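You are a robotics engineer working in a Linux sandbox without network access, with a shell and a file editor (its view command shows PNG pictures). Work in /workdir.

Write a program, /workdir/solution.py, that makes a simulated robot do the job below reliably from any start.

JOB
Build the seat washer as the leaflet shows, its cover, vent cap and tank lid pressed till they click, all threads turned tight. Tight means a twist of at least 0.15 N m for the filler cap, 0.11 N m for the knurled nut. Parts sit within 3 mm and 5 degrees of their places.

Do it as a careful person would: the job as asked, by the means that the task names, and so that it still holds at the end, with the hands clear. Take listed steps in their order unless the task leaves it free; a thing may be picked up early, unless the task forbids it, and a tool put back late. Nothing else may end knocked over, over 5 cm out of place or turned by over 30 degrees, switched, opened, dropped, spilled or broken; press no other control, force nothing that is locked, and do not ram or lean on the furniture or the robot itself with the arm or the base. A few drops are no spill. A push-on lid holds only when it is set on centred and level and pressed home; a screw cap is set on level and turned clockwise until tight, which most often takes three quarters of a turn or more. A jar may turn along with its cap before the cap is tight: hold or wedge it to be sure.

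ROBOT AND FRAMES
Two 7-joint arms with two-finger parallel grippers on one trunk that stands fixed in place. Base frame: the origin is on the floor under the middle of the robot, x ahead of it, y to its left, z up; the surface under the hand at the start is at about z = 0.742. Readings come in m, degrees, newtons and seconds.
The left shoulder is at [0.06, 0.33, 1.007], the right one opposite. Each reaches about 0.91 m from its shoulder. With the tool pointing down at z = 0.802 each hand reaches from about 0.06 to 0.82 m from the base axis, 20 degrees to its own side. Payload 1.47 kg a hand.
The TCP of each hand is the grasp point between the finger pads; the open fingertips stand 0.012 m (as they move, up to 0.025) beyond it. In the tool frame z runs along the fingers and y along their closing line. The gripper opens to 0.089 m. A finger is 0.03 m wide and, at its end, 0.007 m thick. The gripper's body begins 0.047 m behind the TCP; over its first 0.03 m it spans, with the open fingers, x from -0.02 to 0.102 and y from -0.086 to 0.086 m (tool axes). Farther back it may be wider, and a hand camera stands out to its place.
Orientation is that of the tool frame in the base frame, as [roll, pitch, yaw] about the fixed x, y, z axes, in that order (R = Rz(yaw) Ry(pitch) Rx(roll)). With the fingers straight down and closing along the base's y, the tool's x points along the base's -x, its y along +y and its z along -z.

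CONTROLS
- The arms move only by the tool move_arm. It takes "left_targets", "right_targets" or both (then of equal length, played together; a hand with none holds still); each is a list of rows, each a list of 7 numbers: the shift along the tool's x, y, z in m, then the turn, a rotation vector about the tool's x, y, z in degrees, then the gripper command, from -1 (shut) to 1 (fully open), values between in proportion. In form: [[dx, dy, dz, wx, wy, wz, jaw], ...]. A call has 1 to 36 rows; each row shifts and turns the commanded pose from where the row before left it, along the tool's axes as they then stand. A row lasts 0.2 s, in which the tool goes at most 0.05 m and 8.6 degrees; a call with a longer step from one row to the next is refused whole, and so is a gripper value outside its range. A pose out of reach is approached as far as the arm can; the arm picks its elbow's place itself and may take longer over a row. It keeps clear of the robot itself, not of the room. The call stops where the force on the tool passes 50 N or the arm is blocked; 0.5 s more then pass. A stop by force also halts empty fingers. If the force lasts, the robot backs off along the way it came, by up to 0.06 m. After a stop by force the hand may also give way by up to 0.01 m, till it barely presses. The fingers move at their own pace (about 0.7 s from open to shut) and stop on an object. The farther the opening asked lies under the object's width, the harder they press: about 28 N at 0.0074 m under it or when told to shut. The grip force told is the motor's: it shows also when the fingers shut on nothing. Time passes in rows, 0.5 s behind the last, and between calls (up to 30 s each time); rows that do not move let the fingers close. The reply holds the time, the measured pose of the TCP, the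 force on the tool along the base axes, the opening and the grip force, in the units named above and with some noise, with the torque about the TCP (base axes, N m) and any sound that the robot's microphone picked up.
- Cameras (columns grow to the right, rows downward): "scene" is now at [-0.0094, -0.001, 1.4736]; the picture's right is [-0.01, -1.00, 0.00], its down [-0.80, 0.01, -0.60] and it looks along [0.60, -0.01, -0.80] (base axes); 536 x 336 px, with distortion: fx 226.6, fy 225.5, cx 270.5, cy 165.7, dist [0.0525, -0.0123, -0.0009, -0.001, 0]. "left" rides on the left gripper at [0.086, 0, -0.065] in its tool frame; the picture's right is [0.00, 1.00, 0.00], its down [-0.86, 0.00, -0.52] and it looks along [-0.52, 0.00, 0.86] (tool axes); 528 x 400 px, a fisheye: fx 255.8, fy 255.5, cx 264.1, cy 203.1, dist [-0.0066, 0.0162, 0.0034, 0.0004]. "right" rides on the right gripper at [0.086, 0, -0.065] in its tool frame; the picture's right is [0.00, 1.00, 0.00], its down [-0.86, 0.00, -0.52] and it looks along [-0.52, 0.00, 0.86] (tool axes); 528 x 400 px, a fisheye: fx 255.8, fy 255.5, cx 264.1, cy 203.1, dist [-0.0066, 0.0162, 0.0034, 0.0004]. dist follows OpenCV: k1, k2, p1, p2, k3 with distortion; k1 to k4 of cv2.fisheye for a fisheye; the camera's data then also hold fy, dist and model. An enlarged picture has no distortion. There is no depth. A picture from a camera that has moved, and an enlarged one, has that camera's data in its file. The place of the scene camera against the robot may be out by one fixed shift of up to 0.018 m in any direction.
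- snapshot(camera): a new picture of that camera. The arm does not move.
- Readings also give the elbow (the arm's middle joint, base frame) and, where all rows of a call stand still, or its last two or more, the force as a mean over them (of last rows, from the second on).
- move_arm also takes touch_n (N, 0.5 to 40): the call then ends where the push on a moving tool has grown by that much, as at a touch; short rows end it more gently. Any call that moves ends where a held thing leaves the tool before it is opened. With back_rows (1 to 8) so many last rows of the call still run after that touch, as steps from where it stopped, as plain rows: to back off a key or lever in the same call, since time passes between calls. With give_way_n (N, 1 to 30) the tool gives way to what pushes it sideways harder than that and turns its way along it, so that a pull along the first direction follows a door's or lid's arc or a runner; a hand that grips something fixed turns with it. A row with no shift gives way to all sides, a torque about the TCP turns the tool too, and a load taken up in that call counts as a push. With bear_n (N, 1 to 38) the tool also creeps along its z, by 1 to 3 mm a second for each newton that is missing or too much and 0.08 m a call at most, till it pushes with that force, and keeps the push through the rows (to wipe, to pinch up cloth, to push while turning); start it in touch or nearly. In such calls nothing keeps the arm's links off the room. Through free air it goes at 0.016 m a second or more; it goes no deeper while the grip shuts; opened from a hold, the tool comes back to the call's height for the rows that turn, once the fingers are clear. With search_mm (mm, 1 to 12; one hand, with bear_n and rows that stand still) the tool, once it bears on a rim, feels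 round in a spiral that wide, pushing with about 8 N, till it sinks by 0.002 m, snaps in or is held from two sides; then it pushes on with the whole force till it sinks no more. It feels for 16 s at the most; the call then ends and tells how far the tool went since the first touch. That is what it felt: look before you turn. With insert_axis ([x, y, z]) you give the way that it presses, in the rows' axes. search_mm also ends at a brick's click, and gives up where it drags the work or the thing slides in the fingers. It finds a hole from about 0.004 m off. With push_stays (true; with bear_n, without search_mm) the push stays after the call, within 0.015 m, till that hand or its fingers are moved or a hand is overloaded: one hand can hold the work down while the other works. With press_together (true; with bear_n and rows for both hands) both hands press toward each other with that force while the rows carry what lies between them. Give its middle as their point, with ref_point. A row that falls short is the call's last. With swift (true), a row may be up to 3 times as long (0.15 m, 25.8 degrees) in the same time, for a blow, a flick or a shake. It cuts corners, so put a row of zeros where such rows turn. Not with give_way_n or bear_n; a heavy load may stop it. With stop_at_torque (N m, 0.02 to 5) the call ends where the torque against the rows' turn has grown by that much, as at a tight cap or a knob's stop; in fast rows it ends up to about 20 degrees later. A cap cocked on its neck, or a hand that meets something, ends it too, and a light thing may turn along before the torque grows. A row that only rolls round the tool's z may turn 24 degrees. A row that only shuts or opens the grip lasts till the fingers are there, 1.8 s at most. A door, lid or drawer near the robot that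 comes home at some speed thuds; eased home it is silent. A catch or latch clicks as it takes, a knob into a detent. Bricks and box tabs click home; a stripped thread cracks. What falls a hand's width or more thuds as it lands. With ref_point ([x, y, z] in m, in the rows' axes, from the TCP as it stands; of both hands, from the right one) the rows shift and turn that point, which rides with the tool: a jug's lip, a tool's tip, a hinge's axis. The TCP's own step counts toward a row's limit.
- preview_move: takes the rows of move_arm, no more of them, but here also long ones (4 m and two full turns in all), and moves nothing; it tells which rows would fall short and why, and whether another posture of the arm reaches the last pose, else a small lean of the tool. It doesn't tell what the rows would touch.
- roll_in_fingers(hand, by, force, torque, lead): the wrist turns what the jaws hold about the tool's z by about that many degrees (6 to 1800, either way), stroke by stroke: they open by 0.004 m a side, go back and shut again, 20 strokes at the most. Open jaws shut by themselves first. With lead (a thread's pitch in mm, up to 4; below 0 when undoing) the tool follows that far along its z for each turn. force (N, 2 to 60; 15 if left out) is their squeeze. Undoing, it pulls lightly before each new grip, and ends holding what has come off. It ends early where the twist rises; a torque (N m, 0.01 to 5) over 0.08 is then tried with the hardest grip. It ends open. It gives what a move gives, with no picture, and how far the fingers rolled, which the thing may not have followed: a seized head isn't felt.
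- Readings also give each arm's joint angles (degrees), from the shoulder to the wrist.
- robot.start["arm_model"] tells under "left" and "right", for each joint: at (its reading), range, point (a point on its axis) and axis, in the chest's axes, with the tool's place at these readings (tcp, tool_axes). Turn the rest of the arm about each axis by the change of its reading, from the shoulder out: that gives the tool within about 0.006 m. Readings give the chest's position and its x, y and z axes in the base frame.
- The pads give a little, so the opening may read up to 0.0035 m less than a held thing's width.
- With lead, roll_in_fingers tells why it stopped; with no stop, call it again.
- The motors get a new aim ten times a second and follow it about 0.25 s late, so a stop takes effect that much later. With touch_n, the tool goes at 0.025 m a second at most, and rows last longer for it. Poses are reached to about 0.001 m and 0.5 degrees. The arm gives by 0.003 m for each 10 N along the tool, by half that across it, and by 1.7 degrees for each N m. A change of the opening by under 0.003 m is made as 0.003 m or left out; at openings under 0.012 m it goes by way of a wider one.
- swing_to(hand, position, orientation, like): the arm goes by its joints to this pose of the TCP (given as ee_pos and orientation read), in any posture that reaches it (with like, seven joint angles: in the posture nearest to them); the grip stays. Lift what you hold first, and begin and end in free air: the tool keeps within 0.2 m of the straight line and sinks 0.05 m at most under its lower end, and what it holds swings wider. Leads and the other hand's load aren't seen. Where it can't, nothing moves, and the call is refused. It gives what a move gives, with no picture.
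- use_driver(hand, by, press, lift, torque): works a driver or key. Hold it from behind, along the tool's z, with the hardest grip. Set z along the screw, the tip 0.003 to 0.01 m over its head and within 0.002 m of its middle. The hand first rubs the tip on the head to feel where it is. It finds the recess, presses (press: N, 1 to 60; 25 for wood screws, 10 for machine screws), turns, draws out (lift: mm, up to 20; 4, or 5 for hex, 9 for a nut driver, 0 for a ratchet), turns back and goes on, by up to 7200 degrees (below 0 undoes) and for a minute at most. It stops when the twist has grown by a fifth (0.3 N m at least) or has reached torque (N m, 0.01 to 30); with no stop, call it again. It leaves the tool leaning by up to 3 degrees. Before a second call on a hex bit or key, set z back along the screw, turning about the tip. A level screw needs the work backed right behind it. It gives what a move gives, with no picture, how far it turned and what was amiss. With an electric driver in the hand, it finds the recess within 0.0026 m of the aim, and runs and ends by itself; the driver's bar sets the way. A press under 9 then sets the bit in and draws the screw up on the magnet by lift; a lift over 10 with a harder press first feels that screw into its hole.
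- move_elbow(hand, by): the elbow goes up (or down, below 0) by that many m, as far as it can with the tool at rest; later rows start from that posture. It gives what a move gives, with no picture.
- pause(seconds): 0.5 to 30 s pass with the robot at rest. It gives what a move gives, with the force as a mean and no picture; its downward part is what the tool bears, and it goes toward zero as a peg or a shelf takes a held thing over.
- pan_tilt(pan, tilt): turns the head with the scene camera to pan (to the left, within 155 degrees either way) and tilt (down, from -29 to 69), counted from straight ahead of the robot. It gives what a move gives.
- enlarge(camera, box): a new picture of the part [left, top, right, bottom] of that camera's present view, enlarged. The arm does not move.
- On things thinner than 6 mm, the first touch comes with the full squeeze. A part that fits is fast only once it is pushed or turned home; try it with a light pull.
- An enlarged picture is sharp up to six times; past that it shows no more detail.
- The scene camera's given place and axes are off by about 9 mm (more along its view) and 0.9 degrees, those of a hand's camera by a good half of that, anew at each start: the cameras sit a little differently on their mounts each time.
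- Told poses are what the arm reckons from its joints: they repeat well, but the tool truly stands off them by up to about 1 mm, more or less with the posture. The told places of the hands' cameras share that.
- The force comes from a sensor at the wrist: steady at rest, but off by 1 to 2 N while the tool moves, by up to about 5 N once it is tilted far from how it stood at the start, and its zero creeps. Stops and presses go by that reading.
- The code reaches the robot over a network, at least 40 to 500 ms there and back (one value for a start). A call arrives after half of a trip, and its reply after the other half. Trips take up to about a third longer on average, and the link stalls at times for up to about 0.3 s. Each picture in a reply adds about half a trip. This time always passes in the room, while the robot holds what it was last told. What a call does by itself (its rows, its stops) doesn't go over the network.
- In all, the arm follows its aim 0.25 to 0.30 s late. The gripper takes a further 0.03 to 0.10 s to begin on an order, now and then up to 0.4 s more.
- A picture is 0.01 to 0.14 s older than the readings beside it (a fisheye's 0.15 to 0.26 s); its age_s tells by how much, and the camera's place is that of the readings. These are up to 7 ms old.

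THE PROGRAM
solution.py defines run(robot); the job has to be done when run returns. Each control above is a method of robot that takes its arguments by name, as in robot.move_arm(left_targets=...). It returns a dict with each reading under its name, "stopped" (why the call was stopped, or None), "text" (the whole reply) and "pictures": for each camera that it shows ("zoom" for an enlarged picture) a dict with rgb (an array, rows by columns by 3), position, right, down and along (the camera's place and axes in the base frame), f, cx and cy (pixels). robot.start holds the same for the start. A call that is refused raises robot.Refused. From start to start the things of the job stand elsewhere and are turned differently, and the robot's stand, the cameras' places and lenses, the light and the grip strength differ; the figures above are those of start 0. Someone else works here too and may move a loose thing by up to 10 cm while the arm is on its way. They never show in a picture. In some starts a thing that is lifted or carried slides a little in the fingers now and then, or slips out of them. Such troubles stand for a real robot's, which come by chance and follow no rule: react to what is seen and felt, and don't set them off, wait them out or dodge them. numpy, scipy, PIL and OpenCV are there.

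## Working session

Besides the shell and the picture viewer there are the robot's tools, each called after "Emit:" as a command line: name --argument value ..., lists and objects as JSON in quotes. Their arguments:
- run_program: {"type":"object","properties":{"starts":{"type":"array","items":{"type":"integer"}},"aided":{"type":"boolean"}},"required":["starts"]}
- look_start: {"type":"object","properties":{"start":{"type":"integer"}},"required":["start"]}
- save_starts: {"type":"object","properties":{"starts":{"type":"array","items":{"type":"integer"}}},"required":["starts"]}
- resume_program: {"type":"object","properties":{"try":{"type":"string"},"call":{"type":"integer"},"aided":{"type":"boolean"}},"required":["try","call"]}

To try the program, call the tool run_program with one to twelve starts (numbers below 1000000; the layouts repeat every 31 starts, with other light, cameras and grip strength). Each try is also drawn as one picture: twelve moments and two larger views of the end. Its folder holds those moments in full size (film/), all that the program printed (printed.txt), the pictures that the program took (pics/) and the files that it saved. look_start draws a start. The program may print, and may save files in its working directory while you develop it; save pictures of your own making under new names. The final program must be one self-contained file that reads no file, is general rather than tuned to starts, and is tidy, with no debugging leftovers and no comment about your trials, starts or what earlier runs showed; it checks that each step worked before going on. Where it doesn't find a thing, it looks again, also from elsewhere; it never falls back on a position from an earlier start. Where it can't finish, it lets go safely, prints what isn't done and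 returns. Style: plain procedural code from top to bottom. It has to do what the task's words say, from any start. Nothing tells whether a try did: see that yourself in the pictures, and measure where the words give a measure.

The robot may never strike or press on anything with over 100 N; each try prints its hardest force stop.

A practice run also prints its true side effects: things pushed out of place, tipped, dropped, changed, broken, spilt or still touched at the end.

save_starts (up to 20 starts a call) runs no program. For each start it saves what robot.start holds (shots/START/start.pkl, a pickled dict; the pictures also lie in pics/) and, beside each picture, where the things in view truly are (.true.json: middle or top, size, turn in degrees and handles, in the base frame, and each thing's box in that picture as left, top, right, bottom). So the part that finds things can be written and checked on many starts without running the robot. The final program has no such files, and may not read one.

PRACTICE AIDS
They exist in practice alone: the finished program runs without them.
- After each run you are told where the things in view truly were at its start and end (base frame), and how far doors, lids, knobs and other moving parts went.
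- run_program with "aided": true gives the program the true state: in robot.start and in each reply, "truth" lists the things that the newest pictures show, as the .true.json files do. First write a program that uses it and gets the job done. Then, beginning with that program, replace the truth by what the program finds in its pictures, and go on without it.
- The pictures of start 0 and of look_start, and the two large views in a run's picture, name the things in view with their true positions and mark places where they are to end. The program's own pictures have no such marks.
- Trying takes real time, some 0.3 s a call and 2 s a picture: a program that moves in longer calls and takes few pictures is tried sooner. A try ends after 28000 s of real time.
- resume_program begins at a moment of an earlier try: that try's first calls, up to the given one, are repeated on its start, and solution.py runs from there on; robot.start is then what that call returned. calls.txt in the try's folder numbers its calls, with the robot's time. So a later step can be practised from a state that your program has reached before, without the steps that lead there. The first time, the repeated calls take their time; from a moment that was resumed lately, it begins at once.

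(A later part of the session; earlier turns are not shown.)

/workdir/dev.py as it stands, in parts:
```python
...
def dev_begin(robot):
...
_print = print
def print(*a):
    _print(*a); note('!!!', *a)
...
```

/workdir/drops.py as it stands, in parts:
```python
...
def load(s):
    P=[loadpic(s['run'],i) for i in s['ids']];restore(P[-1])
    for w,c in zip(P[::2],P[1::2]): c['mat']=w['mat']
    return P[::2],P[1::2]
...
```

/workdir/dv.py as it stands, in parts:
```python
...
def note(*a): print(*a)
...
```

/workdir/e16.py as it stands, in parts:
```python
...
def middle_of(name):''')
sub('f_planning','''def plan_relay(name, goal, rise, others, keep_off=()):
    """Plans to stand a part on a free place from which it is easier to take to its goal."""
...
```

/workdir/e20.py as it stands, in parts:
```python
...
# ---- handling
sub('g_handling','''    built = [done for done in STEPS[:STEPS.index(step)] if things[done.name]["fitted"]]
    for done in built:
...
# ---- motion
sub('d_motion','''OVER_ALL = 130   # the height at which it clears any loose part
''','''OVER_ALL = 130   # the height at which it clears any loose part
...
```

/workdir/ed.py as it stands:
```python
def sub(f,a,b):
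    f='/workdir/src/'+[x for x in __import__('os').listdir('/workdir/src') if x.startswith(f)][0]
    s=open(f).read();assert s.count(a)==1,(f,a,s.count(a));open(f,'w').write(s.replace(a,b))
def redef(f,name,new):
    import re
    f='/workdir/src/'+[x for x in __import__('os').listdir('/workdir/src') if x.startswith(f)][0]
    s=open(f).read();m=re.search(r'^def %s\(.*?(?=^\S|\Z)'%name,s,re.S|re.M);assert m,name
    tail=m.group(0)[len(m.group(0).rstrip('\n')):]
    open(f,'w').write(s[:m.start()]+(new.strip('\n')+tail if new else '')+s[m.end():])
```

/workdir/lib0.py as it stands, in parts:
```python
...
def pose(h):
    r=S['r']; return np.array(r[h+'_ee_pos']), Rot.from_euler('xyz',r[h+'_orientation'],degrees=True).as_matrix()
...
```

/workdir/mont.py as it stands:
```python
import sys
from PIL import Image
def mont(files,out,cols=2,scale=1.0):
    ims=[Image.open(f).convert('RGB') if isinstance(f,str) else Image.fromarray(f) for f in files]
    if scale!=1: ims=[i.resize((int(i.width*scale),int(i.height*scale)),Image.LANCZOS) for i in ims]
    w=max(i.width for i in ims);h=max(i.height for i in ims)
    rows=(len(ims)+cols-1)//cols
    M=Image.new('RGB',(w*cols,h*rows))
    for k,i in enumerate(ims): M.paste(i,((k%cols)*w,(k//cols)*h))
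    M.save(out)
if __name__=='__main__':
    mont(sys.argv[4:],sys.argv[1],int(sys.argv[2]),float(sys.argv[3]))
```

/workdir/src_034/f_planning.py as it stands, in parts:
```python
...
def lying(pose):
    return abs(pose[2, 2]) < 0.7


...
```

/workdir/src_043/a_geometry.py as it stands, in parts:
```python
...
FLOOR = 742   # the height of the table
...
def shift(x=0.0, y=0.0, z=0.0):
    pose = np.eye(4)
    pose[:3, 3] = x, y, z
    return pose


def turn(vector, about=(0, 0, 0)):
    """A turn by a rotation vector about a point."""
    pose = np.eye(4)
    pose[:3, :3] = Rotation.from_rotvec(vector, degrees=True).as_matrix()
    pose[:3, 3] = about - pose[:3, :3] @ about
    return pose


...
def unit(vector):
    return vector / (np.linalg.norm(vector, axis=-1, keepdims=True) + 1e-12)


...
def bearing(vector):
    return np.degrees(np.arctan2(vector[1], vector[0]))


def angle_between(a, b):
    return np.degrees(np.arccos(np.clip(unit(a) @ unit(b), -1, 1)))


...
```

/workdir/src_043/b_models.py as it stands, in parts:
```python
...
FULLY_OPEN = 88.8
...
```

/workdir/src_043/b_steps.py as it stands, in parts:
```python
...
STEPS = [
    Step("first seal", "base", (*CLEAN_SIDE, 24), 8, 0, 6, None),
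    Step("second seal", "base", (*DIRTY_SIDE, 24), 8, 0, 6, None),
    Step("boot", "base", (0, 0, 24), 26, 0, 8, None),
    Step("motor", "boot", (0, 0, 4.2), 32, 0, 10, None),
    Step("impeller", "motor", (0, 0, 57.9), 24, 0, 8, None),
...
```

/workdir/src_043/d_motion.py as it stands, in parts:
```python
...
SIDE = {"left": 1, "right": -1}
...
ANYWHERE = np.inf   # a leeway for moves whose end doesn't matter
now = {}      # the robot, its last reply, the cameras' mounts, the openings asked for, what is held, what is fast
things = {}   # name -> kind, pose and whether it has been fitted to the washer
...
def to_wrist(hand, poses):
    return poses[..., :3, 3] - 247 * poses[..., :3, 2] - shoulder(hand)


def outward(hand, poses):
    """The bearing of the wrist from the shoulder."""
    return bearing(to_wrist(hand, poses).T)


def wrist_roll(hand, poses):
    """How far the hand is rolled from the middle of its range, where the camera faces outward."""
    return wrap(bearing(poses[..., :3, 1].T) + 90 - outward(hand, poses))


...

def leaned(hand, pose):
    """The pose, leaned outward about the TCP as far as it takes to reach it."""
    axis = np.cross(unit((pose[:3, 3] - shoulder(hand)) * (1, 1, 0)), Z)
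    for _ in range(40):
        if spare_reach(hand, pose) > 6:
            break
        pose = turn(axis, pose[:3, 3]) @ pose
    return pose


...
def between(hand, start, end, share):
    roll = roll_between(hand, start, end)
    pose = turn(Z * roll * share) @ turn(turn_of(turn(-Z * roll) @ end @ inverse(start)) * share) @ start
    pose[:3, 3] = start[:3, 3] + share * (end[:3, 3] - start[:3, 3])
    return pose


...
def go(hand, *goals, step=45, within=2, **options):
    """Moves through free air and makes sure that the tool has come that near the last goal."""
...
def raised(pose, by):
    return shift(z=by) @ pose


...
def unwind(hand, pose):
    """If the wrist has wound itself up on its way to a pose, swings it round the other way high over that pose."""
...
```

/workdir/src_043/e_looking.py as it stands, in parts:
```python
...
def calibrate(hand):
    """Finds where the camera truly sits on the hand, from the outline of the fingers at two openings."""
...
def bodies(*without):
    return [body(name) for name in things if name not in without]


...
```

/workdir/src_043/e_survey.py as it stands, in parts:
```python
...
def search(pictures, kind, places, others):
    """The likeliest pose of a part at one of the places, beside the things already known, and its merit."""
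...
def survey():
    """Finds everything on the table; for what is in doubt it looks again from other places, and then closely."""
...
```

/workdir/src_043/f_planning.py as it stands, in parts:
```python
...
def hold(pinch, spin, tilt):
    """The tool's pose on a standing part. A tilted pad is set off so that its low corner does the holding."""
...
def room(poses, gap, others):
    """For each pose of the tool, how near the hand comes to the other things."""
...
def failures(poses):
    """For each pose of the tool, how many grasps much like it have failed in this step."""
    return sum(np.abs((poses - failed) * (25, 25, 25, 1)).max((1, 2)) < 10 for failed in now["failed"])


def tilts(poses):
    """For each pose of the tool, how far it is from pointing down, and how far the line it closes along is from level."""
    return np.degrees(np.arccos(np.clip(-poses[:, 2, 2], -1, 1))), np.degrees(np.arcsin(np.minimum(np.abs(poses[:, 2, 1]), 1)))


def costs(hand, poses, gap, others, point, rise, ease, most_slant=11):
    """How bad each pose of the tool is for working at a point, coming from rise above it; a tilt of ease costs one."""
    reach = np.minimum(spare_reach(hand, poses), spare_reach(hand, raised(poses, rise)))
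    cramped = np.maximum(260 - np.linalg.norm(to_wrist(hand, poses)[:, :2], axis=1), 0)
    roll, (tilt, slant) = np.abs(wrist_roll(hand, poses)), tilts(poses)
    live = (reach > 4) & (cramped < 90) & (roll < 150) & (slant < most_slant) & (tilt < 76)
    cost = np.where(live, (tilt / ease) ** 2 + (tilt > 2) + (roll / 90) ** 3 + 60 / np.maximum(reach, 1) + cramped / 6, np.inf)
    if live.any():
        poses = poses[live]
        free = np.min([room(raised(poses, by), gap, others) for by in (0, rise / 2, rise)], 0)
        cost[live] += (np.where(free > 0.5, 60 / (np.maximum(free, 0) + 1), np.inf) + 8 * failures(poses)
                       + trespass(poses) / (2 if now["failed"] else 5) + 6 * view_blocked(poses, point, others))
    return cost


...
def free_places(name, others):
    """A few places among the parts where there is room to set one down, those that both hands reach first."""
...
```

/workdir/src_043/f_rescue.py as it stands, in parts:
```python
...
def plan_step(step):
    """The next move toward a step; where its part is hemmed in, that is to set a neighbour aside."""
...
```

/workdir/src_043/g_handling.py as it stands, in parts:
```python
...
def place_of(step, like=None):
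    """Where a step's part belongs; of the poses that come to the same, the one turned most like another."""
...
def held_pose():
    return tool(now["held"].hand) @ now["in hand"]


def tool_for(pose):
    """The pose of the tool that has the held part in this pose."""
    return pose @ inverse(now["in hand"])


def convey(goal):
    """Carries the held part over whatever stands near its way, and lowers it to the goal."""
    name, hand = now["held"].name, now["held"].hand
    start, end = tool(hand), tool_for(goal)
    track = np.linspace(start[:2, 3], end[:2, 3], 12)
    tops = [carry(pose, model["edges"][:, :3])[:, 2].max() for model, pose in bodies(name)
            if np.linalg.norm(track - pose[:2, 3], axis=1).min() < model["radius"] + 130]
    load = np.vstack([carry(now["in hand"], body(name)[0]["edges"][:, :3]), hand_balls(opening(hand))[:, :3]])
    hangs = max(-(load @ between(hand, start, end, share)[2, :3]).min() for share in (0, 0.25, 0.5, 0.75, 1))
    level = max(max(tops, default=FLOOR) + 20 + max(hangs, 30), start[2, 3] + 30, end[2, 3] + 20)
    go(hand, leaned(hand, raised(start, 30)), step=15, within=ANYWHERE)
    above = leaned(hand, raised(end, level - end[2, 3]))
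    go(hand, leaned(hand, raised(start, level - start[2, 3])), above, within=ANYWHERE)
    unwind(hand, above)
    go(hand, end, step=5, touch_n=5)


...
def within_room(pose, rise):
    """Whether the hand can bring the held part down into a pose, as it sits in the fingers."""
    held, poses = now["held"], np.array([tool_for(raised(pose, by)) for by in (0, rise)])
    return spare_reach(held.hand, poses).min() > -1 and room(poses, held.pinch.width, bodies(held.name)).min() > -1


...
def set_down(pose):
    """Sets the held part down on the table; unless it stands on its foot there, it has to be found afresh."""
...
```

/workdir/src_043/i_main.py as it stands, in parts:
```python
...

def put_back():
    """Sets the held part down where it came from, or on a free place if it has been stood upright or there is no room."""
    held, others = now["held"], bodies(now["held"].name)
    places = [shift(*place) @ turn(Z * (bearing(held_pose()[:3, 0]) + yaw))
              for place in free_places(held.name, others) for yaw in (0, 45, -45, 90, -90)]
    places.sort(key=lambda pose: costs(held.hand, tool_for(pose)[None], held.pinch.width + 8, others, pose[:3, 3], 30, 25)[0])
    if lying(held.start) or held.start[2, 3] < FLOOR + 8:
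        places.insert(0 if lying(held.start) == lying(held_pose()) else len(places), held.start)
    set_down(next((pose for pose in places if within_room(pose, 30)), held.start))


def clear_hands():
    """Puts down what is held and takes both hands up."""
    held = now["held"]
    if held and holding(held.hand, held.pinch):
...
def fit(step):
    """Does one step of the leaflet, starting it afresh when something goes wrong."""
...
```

View /workdir/v.png

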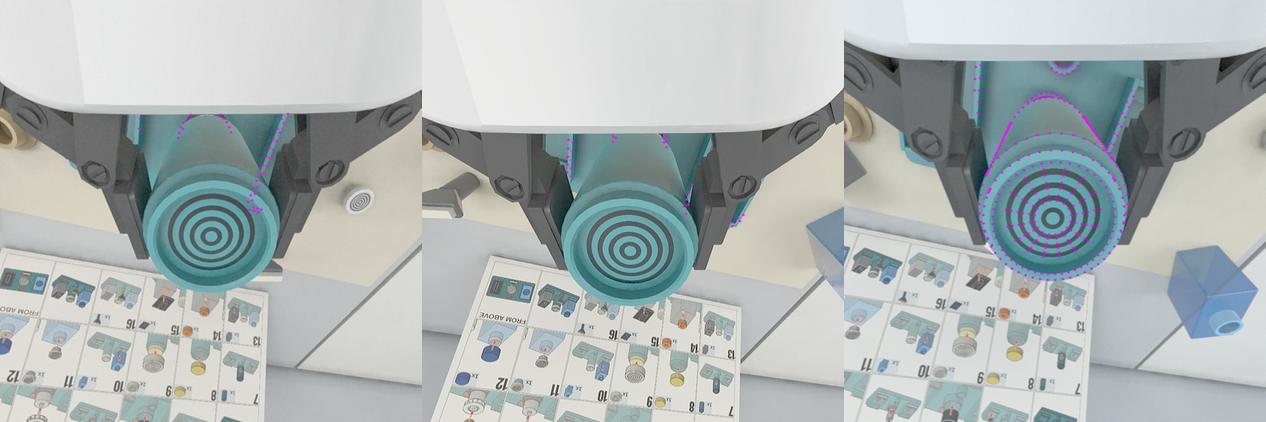

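```bash
cd /workdir; export OMP_NUM_THREADS=1; cat t10.py; cat /tmp/s0 /tmp/s1; cat > t78.py <<'E'
exec(open('dv.py').read())
import re
AM=pickle.load(open(sorted(glob.glob('shots/*/start.pkl'))[0],'rb'))['arm_model']
def fk(hand,J):
    m=AM[hand];T=np.eye(4)
    for a,p,at,j in zip(m['axis'],m['point'],m['at'],J):
        T=T@turn(unit(np.array(a))*(j-at),np.array(p)*1000)
    t=np.eye(4);t[:3,:3]=np.array(m['tool_axes']).T;t[:3,3]=np.array(m['tcp'])*1000
    return shift(z=1007)@T@t
def comps(hand,poses,off=0):
    w=to_wrist(hand,poses);span=np.linalg.norm(w,axis=-1)
    dip=np.arccos(np.clip((351**2+span**2-298**2)/(2*351*span),-1,1))-np.arcsin(w[...,2]/span)+np.radians(off)
    out=np.radians(outward(hand,poses));x,y,z=poses[...,:3,2].T
    ahead,aside=x*np.cos(out)+y*np.sin(out),y*np.cos(out)-x*np.sin(out)
    return aside,-ahead*np.sin(dip)-z*np.cos(dip)
if __name__=='__main__':
  rows=[]
  for f in glob.glob('runs/04[123]*/log.txt'):
    for l in open(f):
        m=re.search(r'\S+ \S+ \S+ ([LR]) \d+ .*?J(\[.*?\])',l)
        if m: rows.append(('left' if m.group(1)=='L' else 'right',tuple(eval(m.group(2)))))
  rows=[r for r in set(rows) if abs(r[1][2])<20 and (abs(r[1][5])<35 or abs(r[1][4])>50)]
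  rows.sort(key=lambda r:r[1][5]*np.cos(np.radians(r[1][4])))
  for h,J in rows[:60:2]+rows[60::25]:
    T=fk(h,J);a,u=comps(h,T)
    j5,j6=np.radians(J[4:6])
    print(h[0],J,'tilt %.0f roll %.0f'%(tilts(T[None])[0][0],wrist_roll(h,T)),'span %.0f'%np.linalg.norm(to_wrist(h,T)),'true %.2f %.2f'%(np.sin(j6)*np.sin(j5),np.sin(j6)*np.cos(j5)),'proxy %.2f %.2f'%(a,u))
E
python3 t78.py | head -70
```

```text
exec(open('dv.py').read())
S=sys.argv[1:]
for s in S:
    th,now['area']=pickle.load(open('/tmp/found_%s.pkl'%s,'rb'));things.clear();things.update(th)
    out=[];t0=time.time()
    for st in STEPS:
        n=st[0];o=n.replace(' seal','')[:4]+':';big=0
        for k in range(8):
            try: p,final=plan_step(st)
            except Trouble: o+='FAIL';big=1;break
            o+='%s%.0f%s%.0f%s'%('' if p.name==n else '('+p.name+')',p.cost,p.hand[0].upper(),angle_between(p.hold[:3,2],-Z),'RESCUE' if p.rescue else 'b'*PINCHES[things[p.name]['kind']].index(p.pinch))
            big|=p.cost>33 or not final or p.pinch!=PINCHES[things[p.name]['kind']][0] or n=='cover'
            if final:break
            things[p.name]['pose']=p.goal;o+='>'
        if big:out.append(o)
        things[n].update(pose=place_of(st),fitted=True)
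    print(s,'%.0fs'%(time.time()-t0),' '.join(out),flush=True)
036_start62 036_start64 036_start66 036_start68 035_start39 038_start41 036_start74 035_start14 041_start16 041_start18 041_start20 041_start22 041_start24 041_start26036_start63 035_start34 035_start36 036_start69 036_start71 038_start42 035_start13 036_start15 041_start17 041_start19 041_start21 041_start23 041_start25 041_start27l (51, 32, -6, 139, 175, 72, -176) tilt 81 roll -6 span 366 true 0.08 -0.95 proxy -0.11 -0.93
l (52, 19, -6, 138, 174, 53, -176) tilt 76 roll -6 span 346 true 0.08 -0.79 proxy -0.10 -0.79
r (3, 24, 16, 130, -174, 49, 170) tilt 75 roll -5 span 381 true -0.08 -0.75 proxy -0.09 -0.73
r (18, 32, -1, 115, 162, 43, -169) tilt 75 roll 15 span 446 true 0.21 -0.65 proxy 0.25 -0.60
r (39, 11, -2, 144, 160, 36, -171) tilt 60 roll 18 span 297 true 0.20 -0.55 proxy 0.26 -0.56
l (28, 8, 2, 160, 13, -32, -4) tilt 44 roll 7 span 294 true -0.12 -0.52 proxy 0.08 -0.08
r (39, 6, -2, 144, 158, 31, -167) tilt 60 roll 18 span 292 true 0.19 -0.48 proxy 0.26 -0.48
r (39, -3, -2, 149, 155, 28, -166) tilt 60 roll 20 span 264 true 0.20 -0.43 proxy 0.29 -0.43
r (6, 20, 13, 113, 159, 27, -168) tilt 74 roll 14 span 436 true 0.16 -0.42 proxy 0.24 -0.41
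r (40, 25, -14, 105, -152, 25, 164) tilt 75 roll -18 span 470 true -0.20 -0.37 proxy -0.29 -0.34
l (49, 53, 4, 81, -105, 57, -47) tilt 75 roll -120 span 614 true -0.81 -0.22 proxy 0.83 0.02
r (41, -12, -18, 150, -56, -25, 36) tilt 60 roll 17 span 324 true 0.35 -0.24 proxy 0.25 0.09
r (43, -10, -2, 141, 144, 13, -149) tilt 60 roll 18 span 297 true 0.13 -0.18 proxy 0.26 -0.14
l (29, 11, -1, 156, -3, -10, 1) tilt 23 roll -1 span 330 true 0.01 -0.17 proxy -0.00 0.24
l (31, 59, 19, 75, 56, -16, 114) tilt 55 roll 179 span 596 true -0.23 -0.15 proxy -0.00 0.19
l (41, 15, -16, 119, -47, -12, -135) tilt 55 roll -180 span 473 true 0.15 -0.14 proxy 0.00 0.23
l (43, 16, -14, 117, -52, -12, -130) tilt 55 roll 180 span 477 true 0.16 -0.13 proxy -0.01 0.23
l (33, 22, 1, 108, -49, -6, -136) tilt 54 roll 180 span 517 true 0.08 -0.07 proxy 0.01 0.30
l (40, 19, -11, 105, 153, 4, -150) tilt 60 roll -4 span 446 true 0.03 -0.06 proxy -0.06 -0.03
l (29, 25, 4, 104, -46, -5, -138) tilt 55 roll -180 span 534 true 0.06 -0.06 proxy -0.00 0.32
l (28, 27, 6, 101, -46, -4, -140) tilt 55 roll 179 span 545 true 0.05 -0.05 proxy -0.00 0.33
l (28, 27, 7, 101, -46, -3, -139) tilt 54 roll -180 span 545 true 0.04 -0.04 proxy 0.00 0.34
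l (43, 24, -8, 104, 62, -4, 125) tilt 54 roll -180 span 523 true -0.06 -0.03 proxy -0.00 0.30
r (47, 26, -9, 102, 58, -3, 128) tilt 54 roll -179 span 533 true -0.04 -0.03 proxy 0.00 0.32
l (47, 26, -12, 102, 64, -3, 124) tilt 54 roll -180 span 529 true -0.05 -0.02 proxy 0.01 0.30
l (50, 28, -10, 99, 54, -2, 133) tilt 55 roll 180 span 547 true -0.03 -0.02 proxy -0.00 0.34
l (54, 28, -11, 99, 57, -2, 130) tilt 55 roll 180 span 545 true -0.03 -0.02 proxy 0.00 0.33
l (59, 30, -16, 96, 61, 0, 129) tilt 55 roll -179 span 553 true 0.00 0.00 proxy 0.00 0.34
l (16, 30, 15, 96, -58, 0, -131) tilt 55 roll 180 span 555 true -0.00 0.00 proxy -0.00 0.35
l (58, 30, -16, 96, 60, 0, 129) tilt 55 roll -180 span 554 true 0.00 0.00 proxy 0.01 0.35
l (24, 4, 5, 154, 2, 1, -3) tilt 21 roll -1 span 345 true 0.00 0.02 proxy -0.01 0.39
l (24, 24, -3, 124, 1, 24, 6) tilt 8 roll 7 span 490 true 0.01 0.41 proxy 0.01 0.72
r (-5, 11, -7, 142, 3, 27, -75) tilt 0 roll 73 span 408 true 0.02 0.45 proxy 0.00 0.71
r (12, 12, 0, 140, 0, 28, 26) tilt 0 roll -26 span 418 true 0.00 0.47 proxy -0.00 0.73
r (24, 17, 0, 129, 1, 30, -7) tilt 4 roll 6 span 468 true 0.01 0.50 proxy 0.01 0.77
r (-25, 21, 16, 127, 18, 32, 82) tilt 15 roll -95 span 475 true 0.16 0.50 proxy 0.26 0.75
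r (-1, 11, 2, 136, -1, 32, 77) tilt 1 roll -76 span 436 true -0.01 0.53 proxy -0.00 0.77
r (16, 6, 7, 141, -2, 33, 71) tilt 0 roll -70 span 412 true -0.02 0.54 proxy -0.01 0.77
l (25, 11, -2, 135, 1, 34, 8) tilt 0 roll 9 span 441 true 0.01 0.56 proxy -0.00 0.79
```

```bash
cd /workdir; export OMP_NUM_THREADS=1; cat > e24.py <<'E'
exec(open('ed.py').read())
sub('d_motion','''def leaned(hand, pose):''','''def winding(hand, poses):
    """How far the hand points up past the line of the forearm; the wrist winds up to its stop on the way there."""
    wrist, heading = to_wrist(hand, poses), np.radians(outward(hand, poses))
    span = np.linalg.norm(wrist, axis=1)
    dip = np.arccos(np.clip((351 ** 2 + span ** 2 - 298 ** 2) / (2 * 351 * span), -1, 1)) - np.arcsin(wrist[:, 2] / span)
    x, y, z = poses[:, :3, 2].T
    ahead, aside = x * np.cos(heading) + y * np.sin(heading), y * np.cos(heading) - x * np.sin(heading)
    return np.maximum(0.3 + ahead * np.sin(dip) + z * np.cos(dip) - 0.5 * np.abs(aside), 0)


def leaned(hand, pose):''')
sub('f_planning','''    cost = np.where(live, (tilt / ease) ** 2 + (tilt > 2) + (roll / 90) ** 3 + 60 / np.maximum(reach, 1) + cramped / 6, np.inf)
''','''    strain = (roll / 90) ** 3 + 60 / np.maximum(reach, 1) + cramped / 6 + 40 * winding(hand, poses)
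    cost = np.where(live, (tilt / ease) ** 2 + (tilt > 2) + strain, np.inf)
''')
E
python3 e24.py; cat > t79.py <<'E'
exec(open('dv.py').read())
for s in sys.argv[1:]:
    th,now['area']=pickle.load(open('/tmp/found_%s.pkl'%s,'rb'));things.clear();things.update(th);out=''
    for st in STEPS[:7]:
        n=st[0]
        for k in range(8 if n=='cover' else 0):
            try: p,final=plan_step(st)
            except Trouble: out+='FAIL';break
            a,b=p.start@p.hold,p.goal@p.hold
            path=np.array([raised(between(p.hand,a,b,x),80) for x in np.linspace(0,1,15)])
            out+=' | %s%s %.0f %s t%.0f roll %.0f>%.0f wind %.2f path %.2f at %s'%(p.name if p.name!=n else '','R' if p.rescue else '',p.cost,p.hand[0],angle_between(p.hold[:3,2],-Z),wrist_roll(p.hand,a),wrist_roll(p.hand,b),winding(p.hand,b[None])[0],winding(p.hand,path).max(),'' if final else p.goal[:2,3].round())
            if final:break
            things[p.name]['pose']=p.goal
        things[n].update(pose=place_of(st),fitted=True)
    print(s[4:],out,flush=True)
E
python3 t79.py $(cat /tmp/s0) > o1.txt & python3 t79.py $(cat /tmp/s1) > o2.txt; wait; cat o1.txt o2.txt
```

```text
start62  |  7 r t0 roll -22>7 wind 0.00 path 0.00 at 
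start64  | R 39 r t75 roll 45>-85 wind 0.00 path 0.05 at [ 485. -212.] |  8 r t0 roll 24>7 wind 0.00 path 0.00 at 
start66  |  19 l t60 roll -102>45 wind 0.00 path 0.00 at 
start68  |  20 l t60 roll -42>50 wind 0.00 path 0.00 at 
start39  |  21 r t60 roll 31>62 wind 0.00 path 0.00 at 
start41  |  7 r t0 roll -3>4 wind 0.00 path 0.00 at 
start74  |  19 r t45 roll 84>-96 wind 0.00 path 0.00 at 
start14  |  18 l t45 roll -68>84 wind 0.00 path 0.00 at 
start16  | R 35 r t60 roll 91>-53 wind 0.00 path 0.00 at [509. 152.] |  9 r t0 roll -7>2 wind 0.00 path 0.00 at 
start18  |  25 r t75 roll -29>-59 wind 0.00 path 0.00 at 
start20  |  33 r t75 roll 100>-71 wind 0.00 path 0.10 at 
start22  | cap 25 l t20 roll 6>-8 wind 0.00 path 0.00 at [492. 141.] |  19 r t60 roll 38>92 wind 0.00 path 0.00 at 
start24  |  21 r t75 roll 3>69 wind 0.00 path 0.00 at 
start26  |  21 r t75 roll -94>-70 wind 0.00 path 0.00 at 
start63  |  19 r t60 roll -60>47 wind 0.00 path 0.00 at 
start34  |  18 r t45 roll -65>-95 wind 0.00 path 0.00 at 
start36  |  29 r t75 roll 2>-67 wind 0.00 path 0.00 at 
start69  |  18 r t60 roll -15>94 wind 0.00 path 0.00 at 
start71  |  22 r t75 roll -43>62 wind 0.00 path 0.00 at 
start42  |  18 l t60 roll -62>61 wind 0.00 path 0.00 at 
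start13  |  25 r t60 roll 68>-50 wind 0.00 path 0.00 at 
start15  |  19 r t60 roll 94>-51 wind 0.00 path 0.00 at 
start17  |  19 r t60 roll -40>-52 wind 0.00 path 0.00 at 
start19  |  19 r t45 roll -60>89 wind 0.00 path 0.00 at 
start21  |  20 r t60 roll 39>-59 wind 0.00 path 0.00 at 
start23  |  19 r t45 roll -88>87 wind 0.00 path 0.00 at 
start25  |  28 r t75 roll -10>-70 wind 0.00 path 0.00 at 
start27  |  22 r t75 roll -20>75 wind 0.00 path 0.00 at 
```

```bash
cd /workdir; export OMP_NUM_THREADS=1; cat > e25.py <<'E'
exec(open('ed.py').read())
redef('d_motion','unwind','')
sub('g_handling','''    above = leaned(hand, raised(end, level - end[2, 3]))
    go(hand, leaned(hand, raised(start, level - start[2, 3])), above, within=ANYWHERE)
    unwind(hand, above)
    go(hand, end, step=5, touch_n=5)
''','''    go(hand, *[leaned(hand, raised(pose, level - pose[2, 3])) for pose in (start, end)], within=ANYWHERE)
    now["failed"].append(end)   # until it has worked
    go(hand, end, step=5, touch_n=5)
    now["failed"].pop()
''')
redef('i_main','put_back','''
def put_back():
    """Sets the held part down where it came from, or on a free place if it has been stood upright or there is no room."""
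    held, others, places = now["held"], bodies(now["held"].name), []
    for place in free_places(held.name, others):
        poses = np.array([shift(*place) @ turn(Z * (bearing(held_pose()[:3, 0]) + yaw)) for yaw in range(0, 360, 20)])
        cost = costs(held.hand, tool_for(poses), held.pinch.width + 8, others, place, 30, 25, 90)
        places.append((cost.min(), poses[cost.argmin()]))
    places = [pose for _, pose in sorted(places, key=lambda place: place[0])]
    if lying(held.start) or held.start[2, 3] < FLOOR + 8:
        places.insert(0 if lying(held.start) == lying(held_pose()) else 2, held.start)
    places = [pose for pose in places if within_room(pose, 30)] or [held.start]
    set_down(min(places, key=lambda pose: failures(tool_for(raised(pose, 30))[None])))
''')
E
python3 e25.py; cat > x7.py <<'E'

def run(robot):
    dev_begin(robot)
    things.clear()
    now.update(robot=robot, reply=robot.start, mount={}, mat={}, told={}, failed=[],
               asked=dict.fromkeys(SIDE, FULLY_OPEN), step=None, held=None, lost=None, fast=set(), catches=0)
    try:
        for hand in SIDE: calibrate(hand)
        survey()
        STEPS[:] = STEPS[6:]
        fit(STEPS[0]); clear_hands()
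        note("RESULT OK")
    except Exception:
        note(traceback.format_exc()); _print("CRASH")
E
python3 build.py x7.py; grep -n "def failures" -A3 src/f_planning.py
```

```text
2239 lines
94:def failures(poses):
95-    """For each pose of the tool, how many grasps much like it have failed in this step."""
96-    return sum(np.abs((poses - failed) * (25, 25, 25, 1)).max((1, 2)) < 10 for failed in now["failed"])
97-
```

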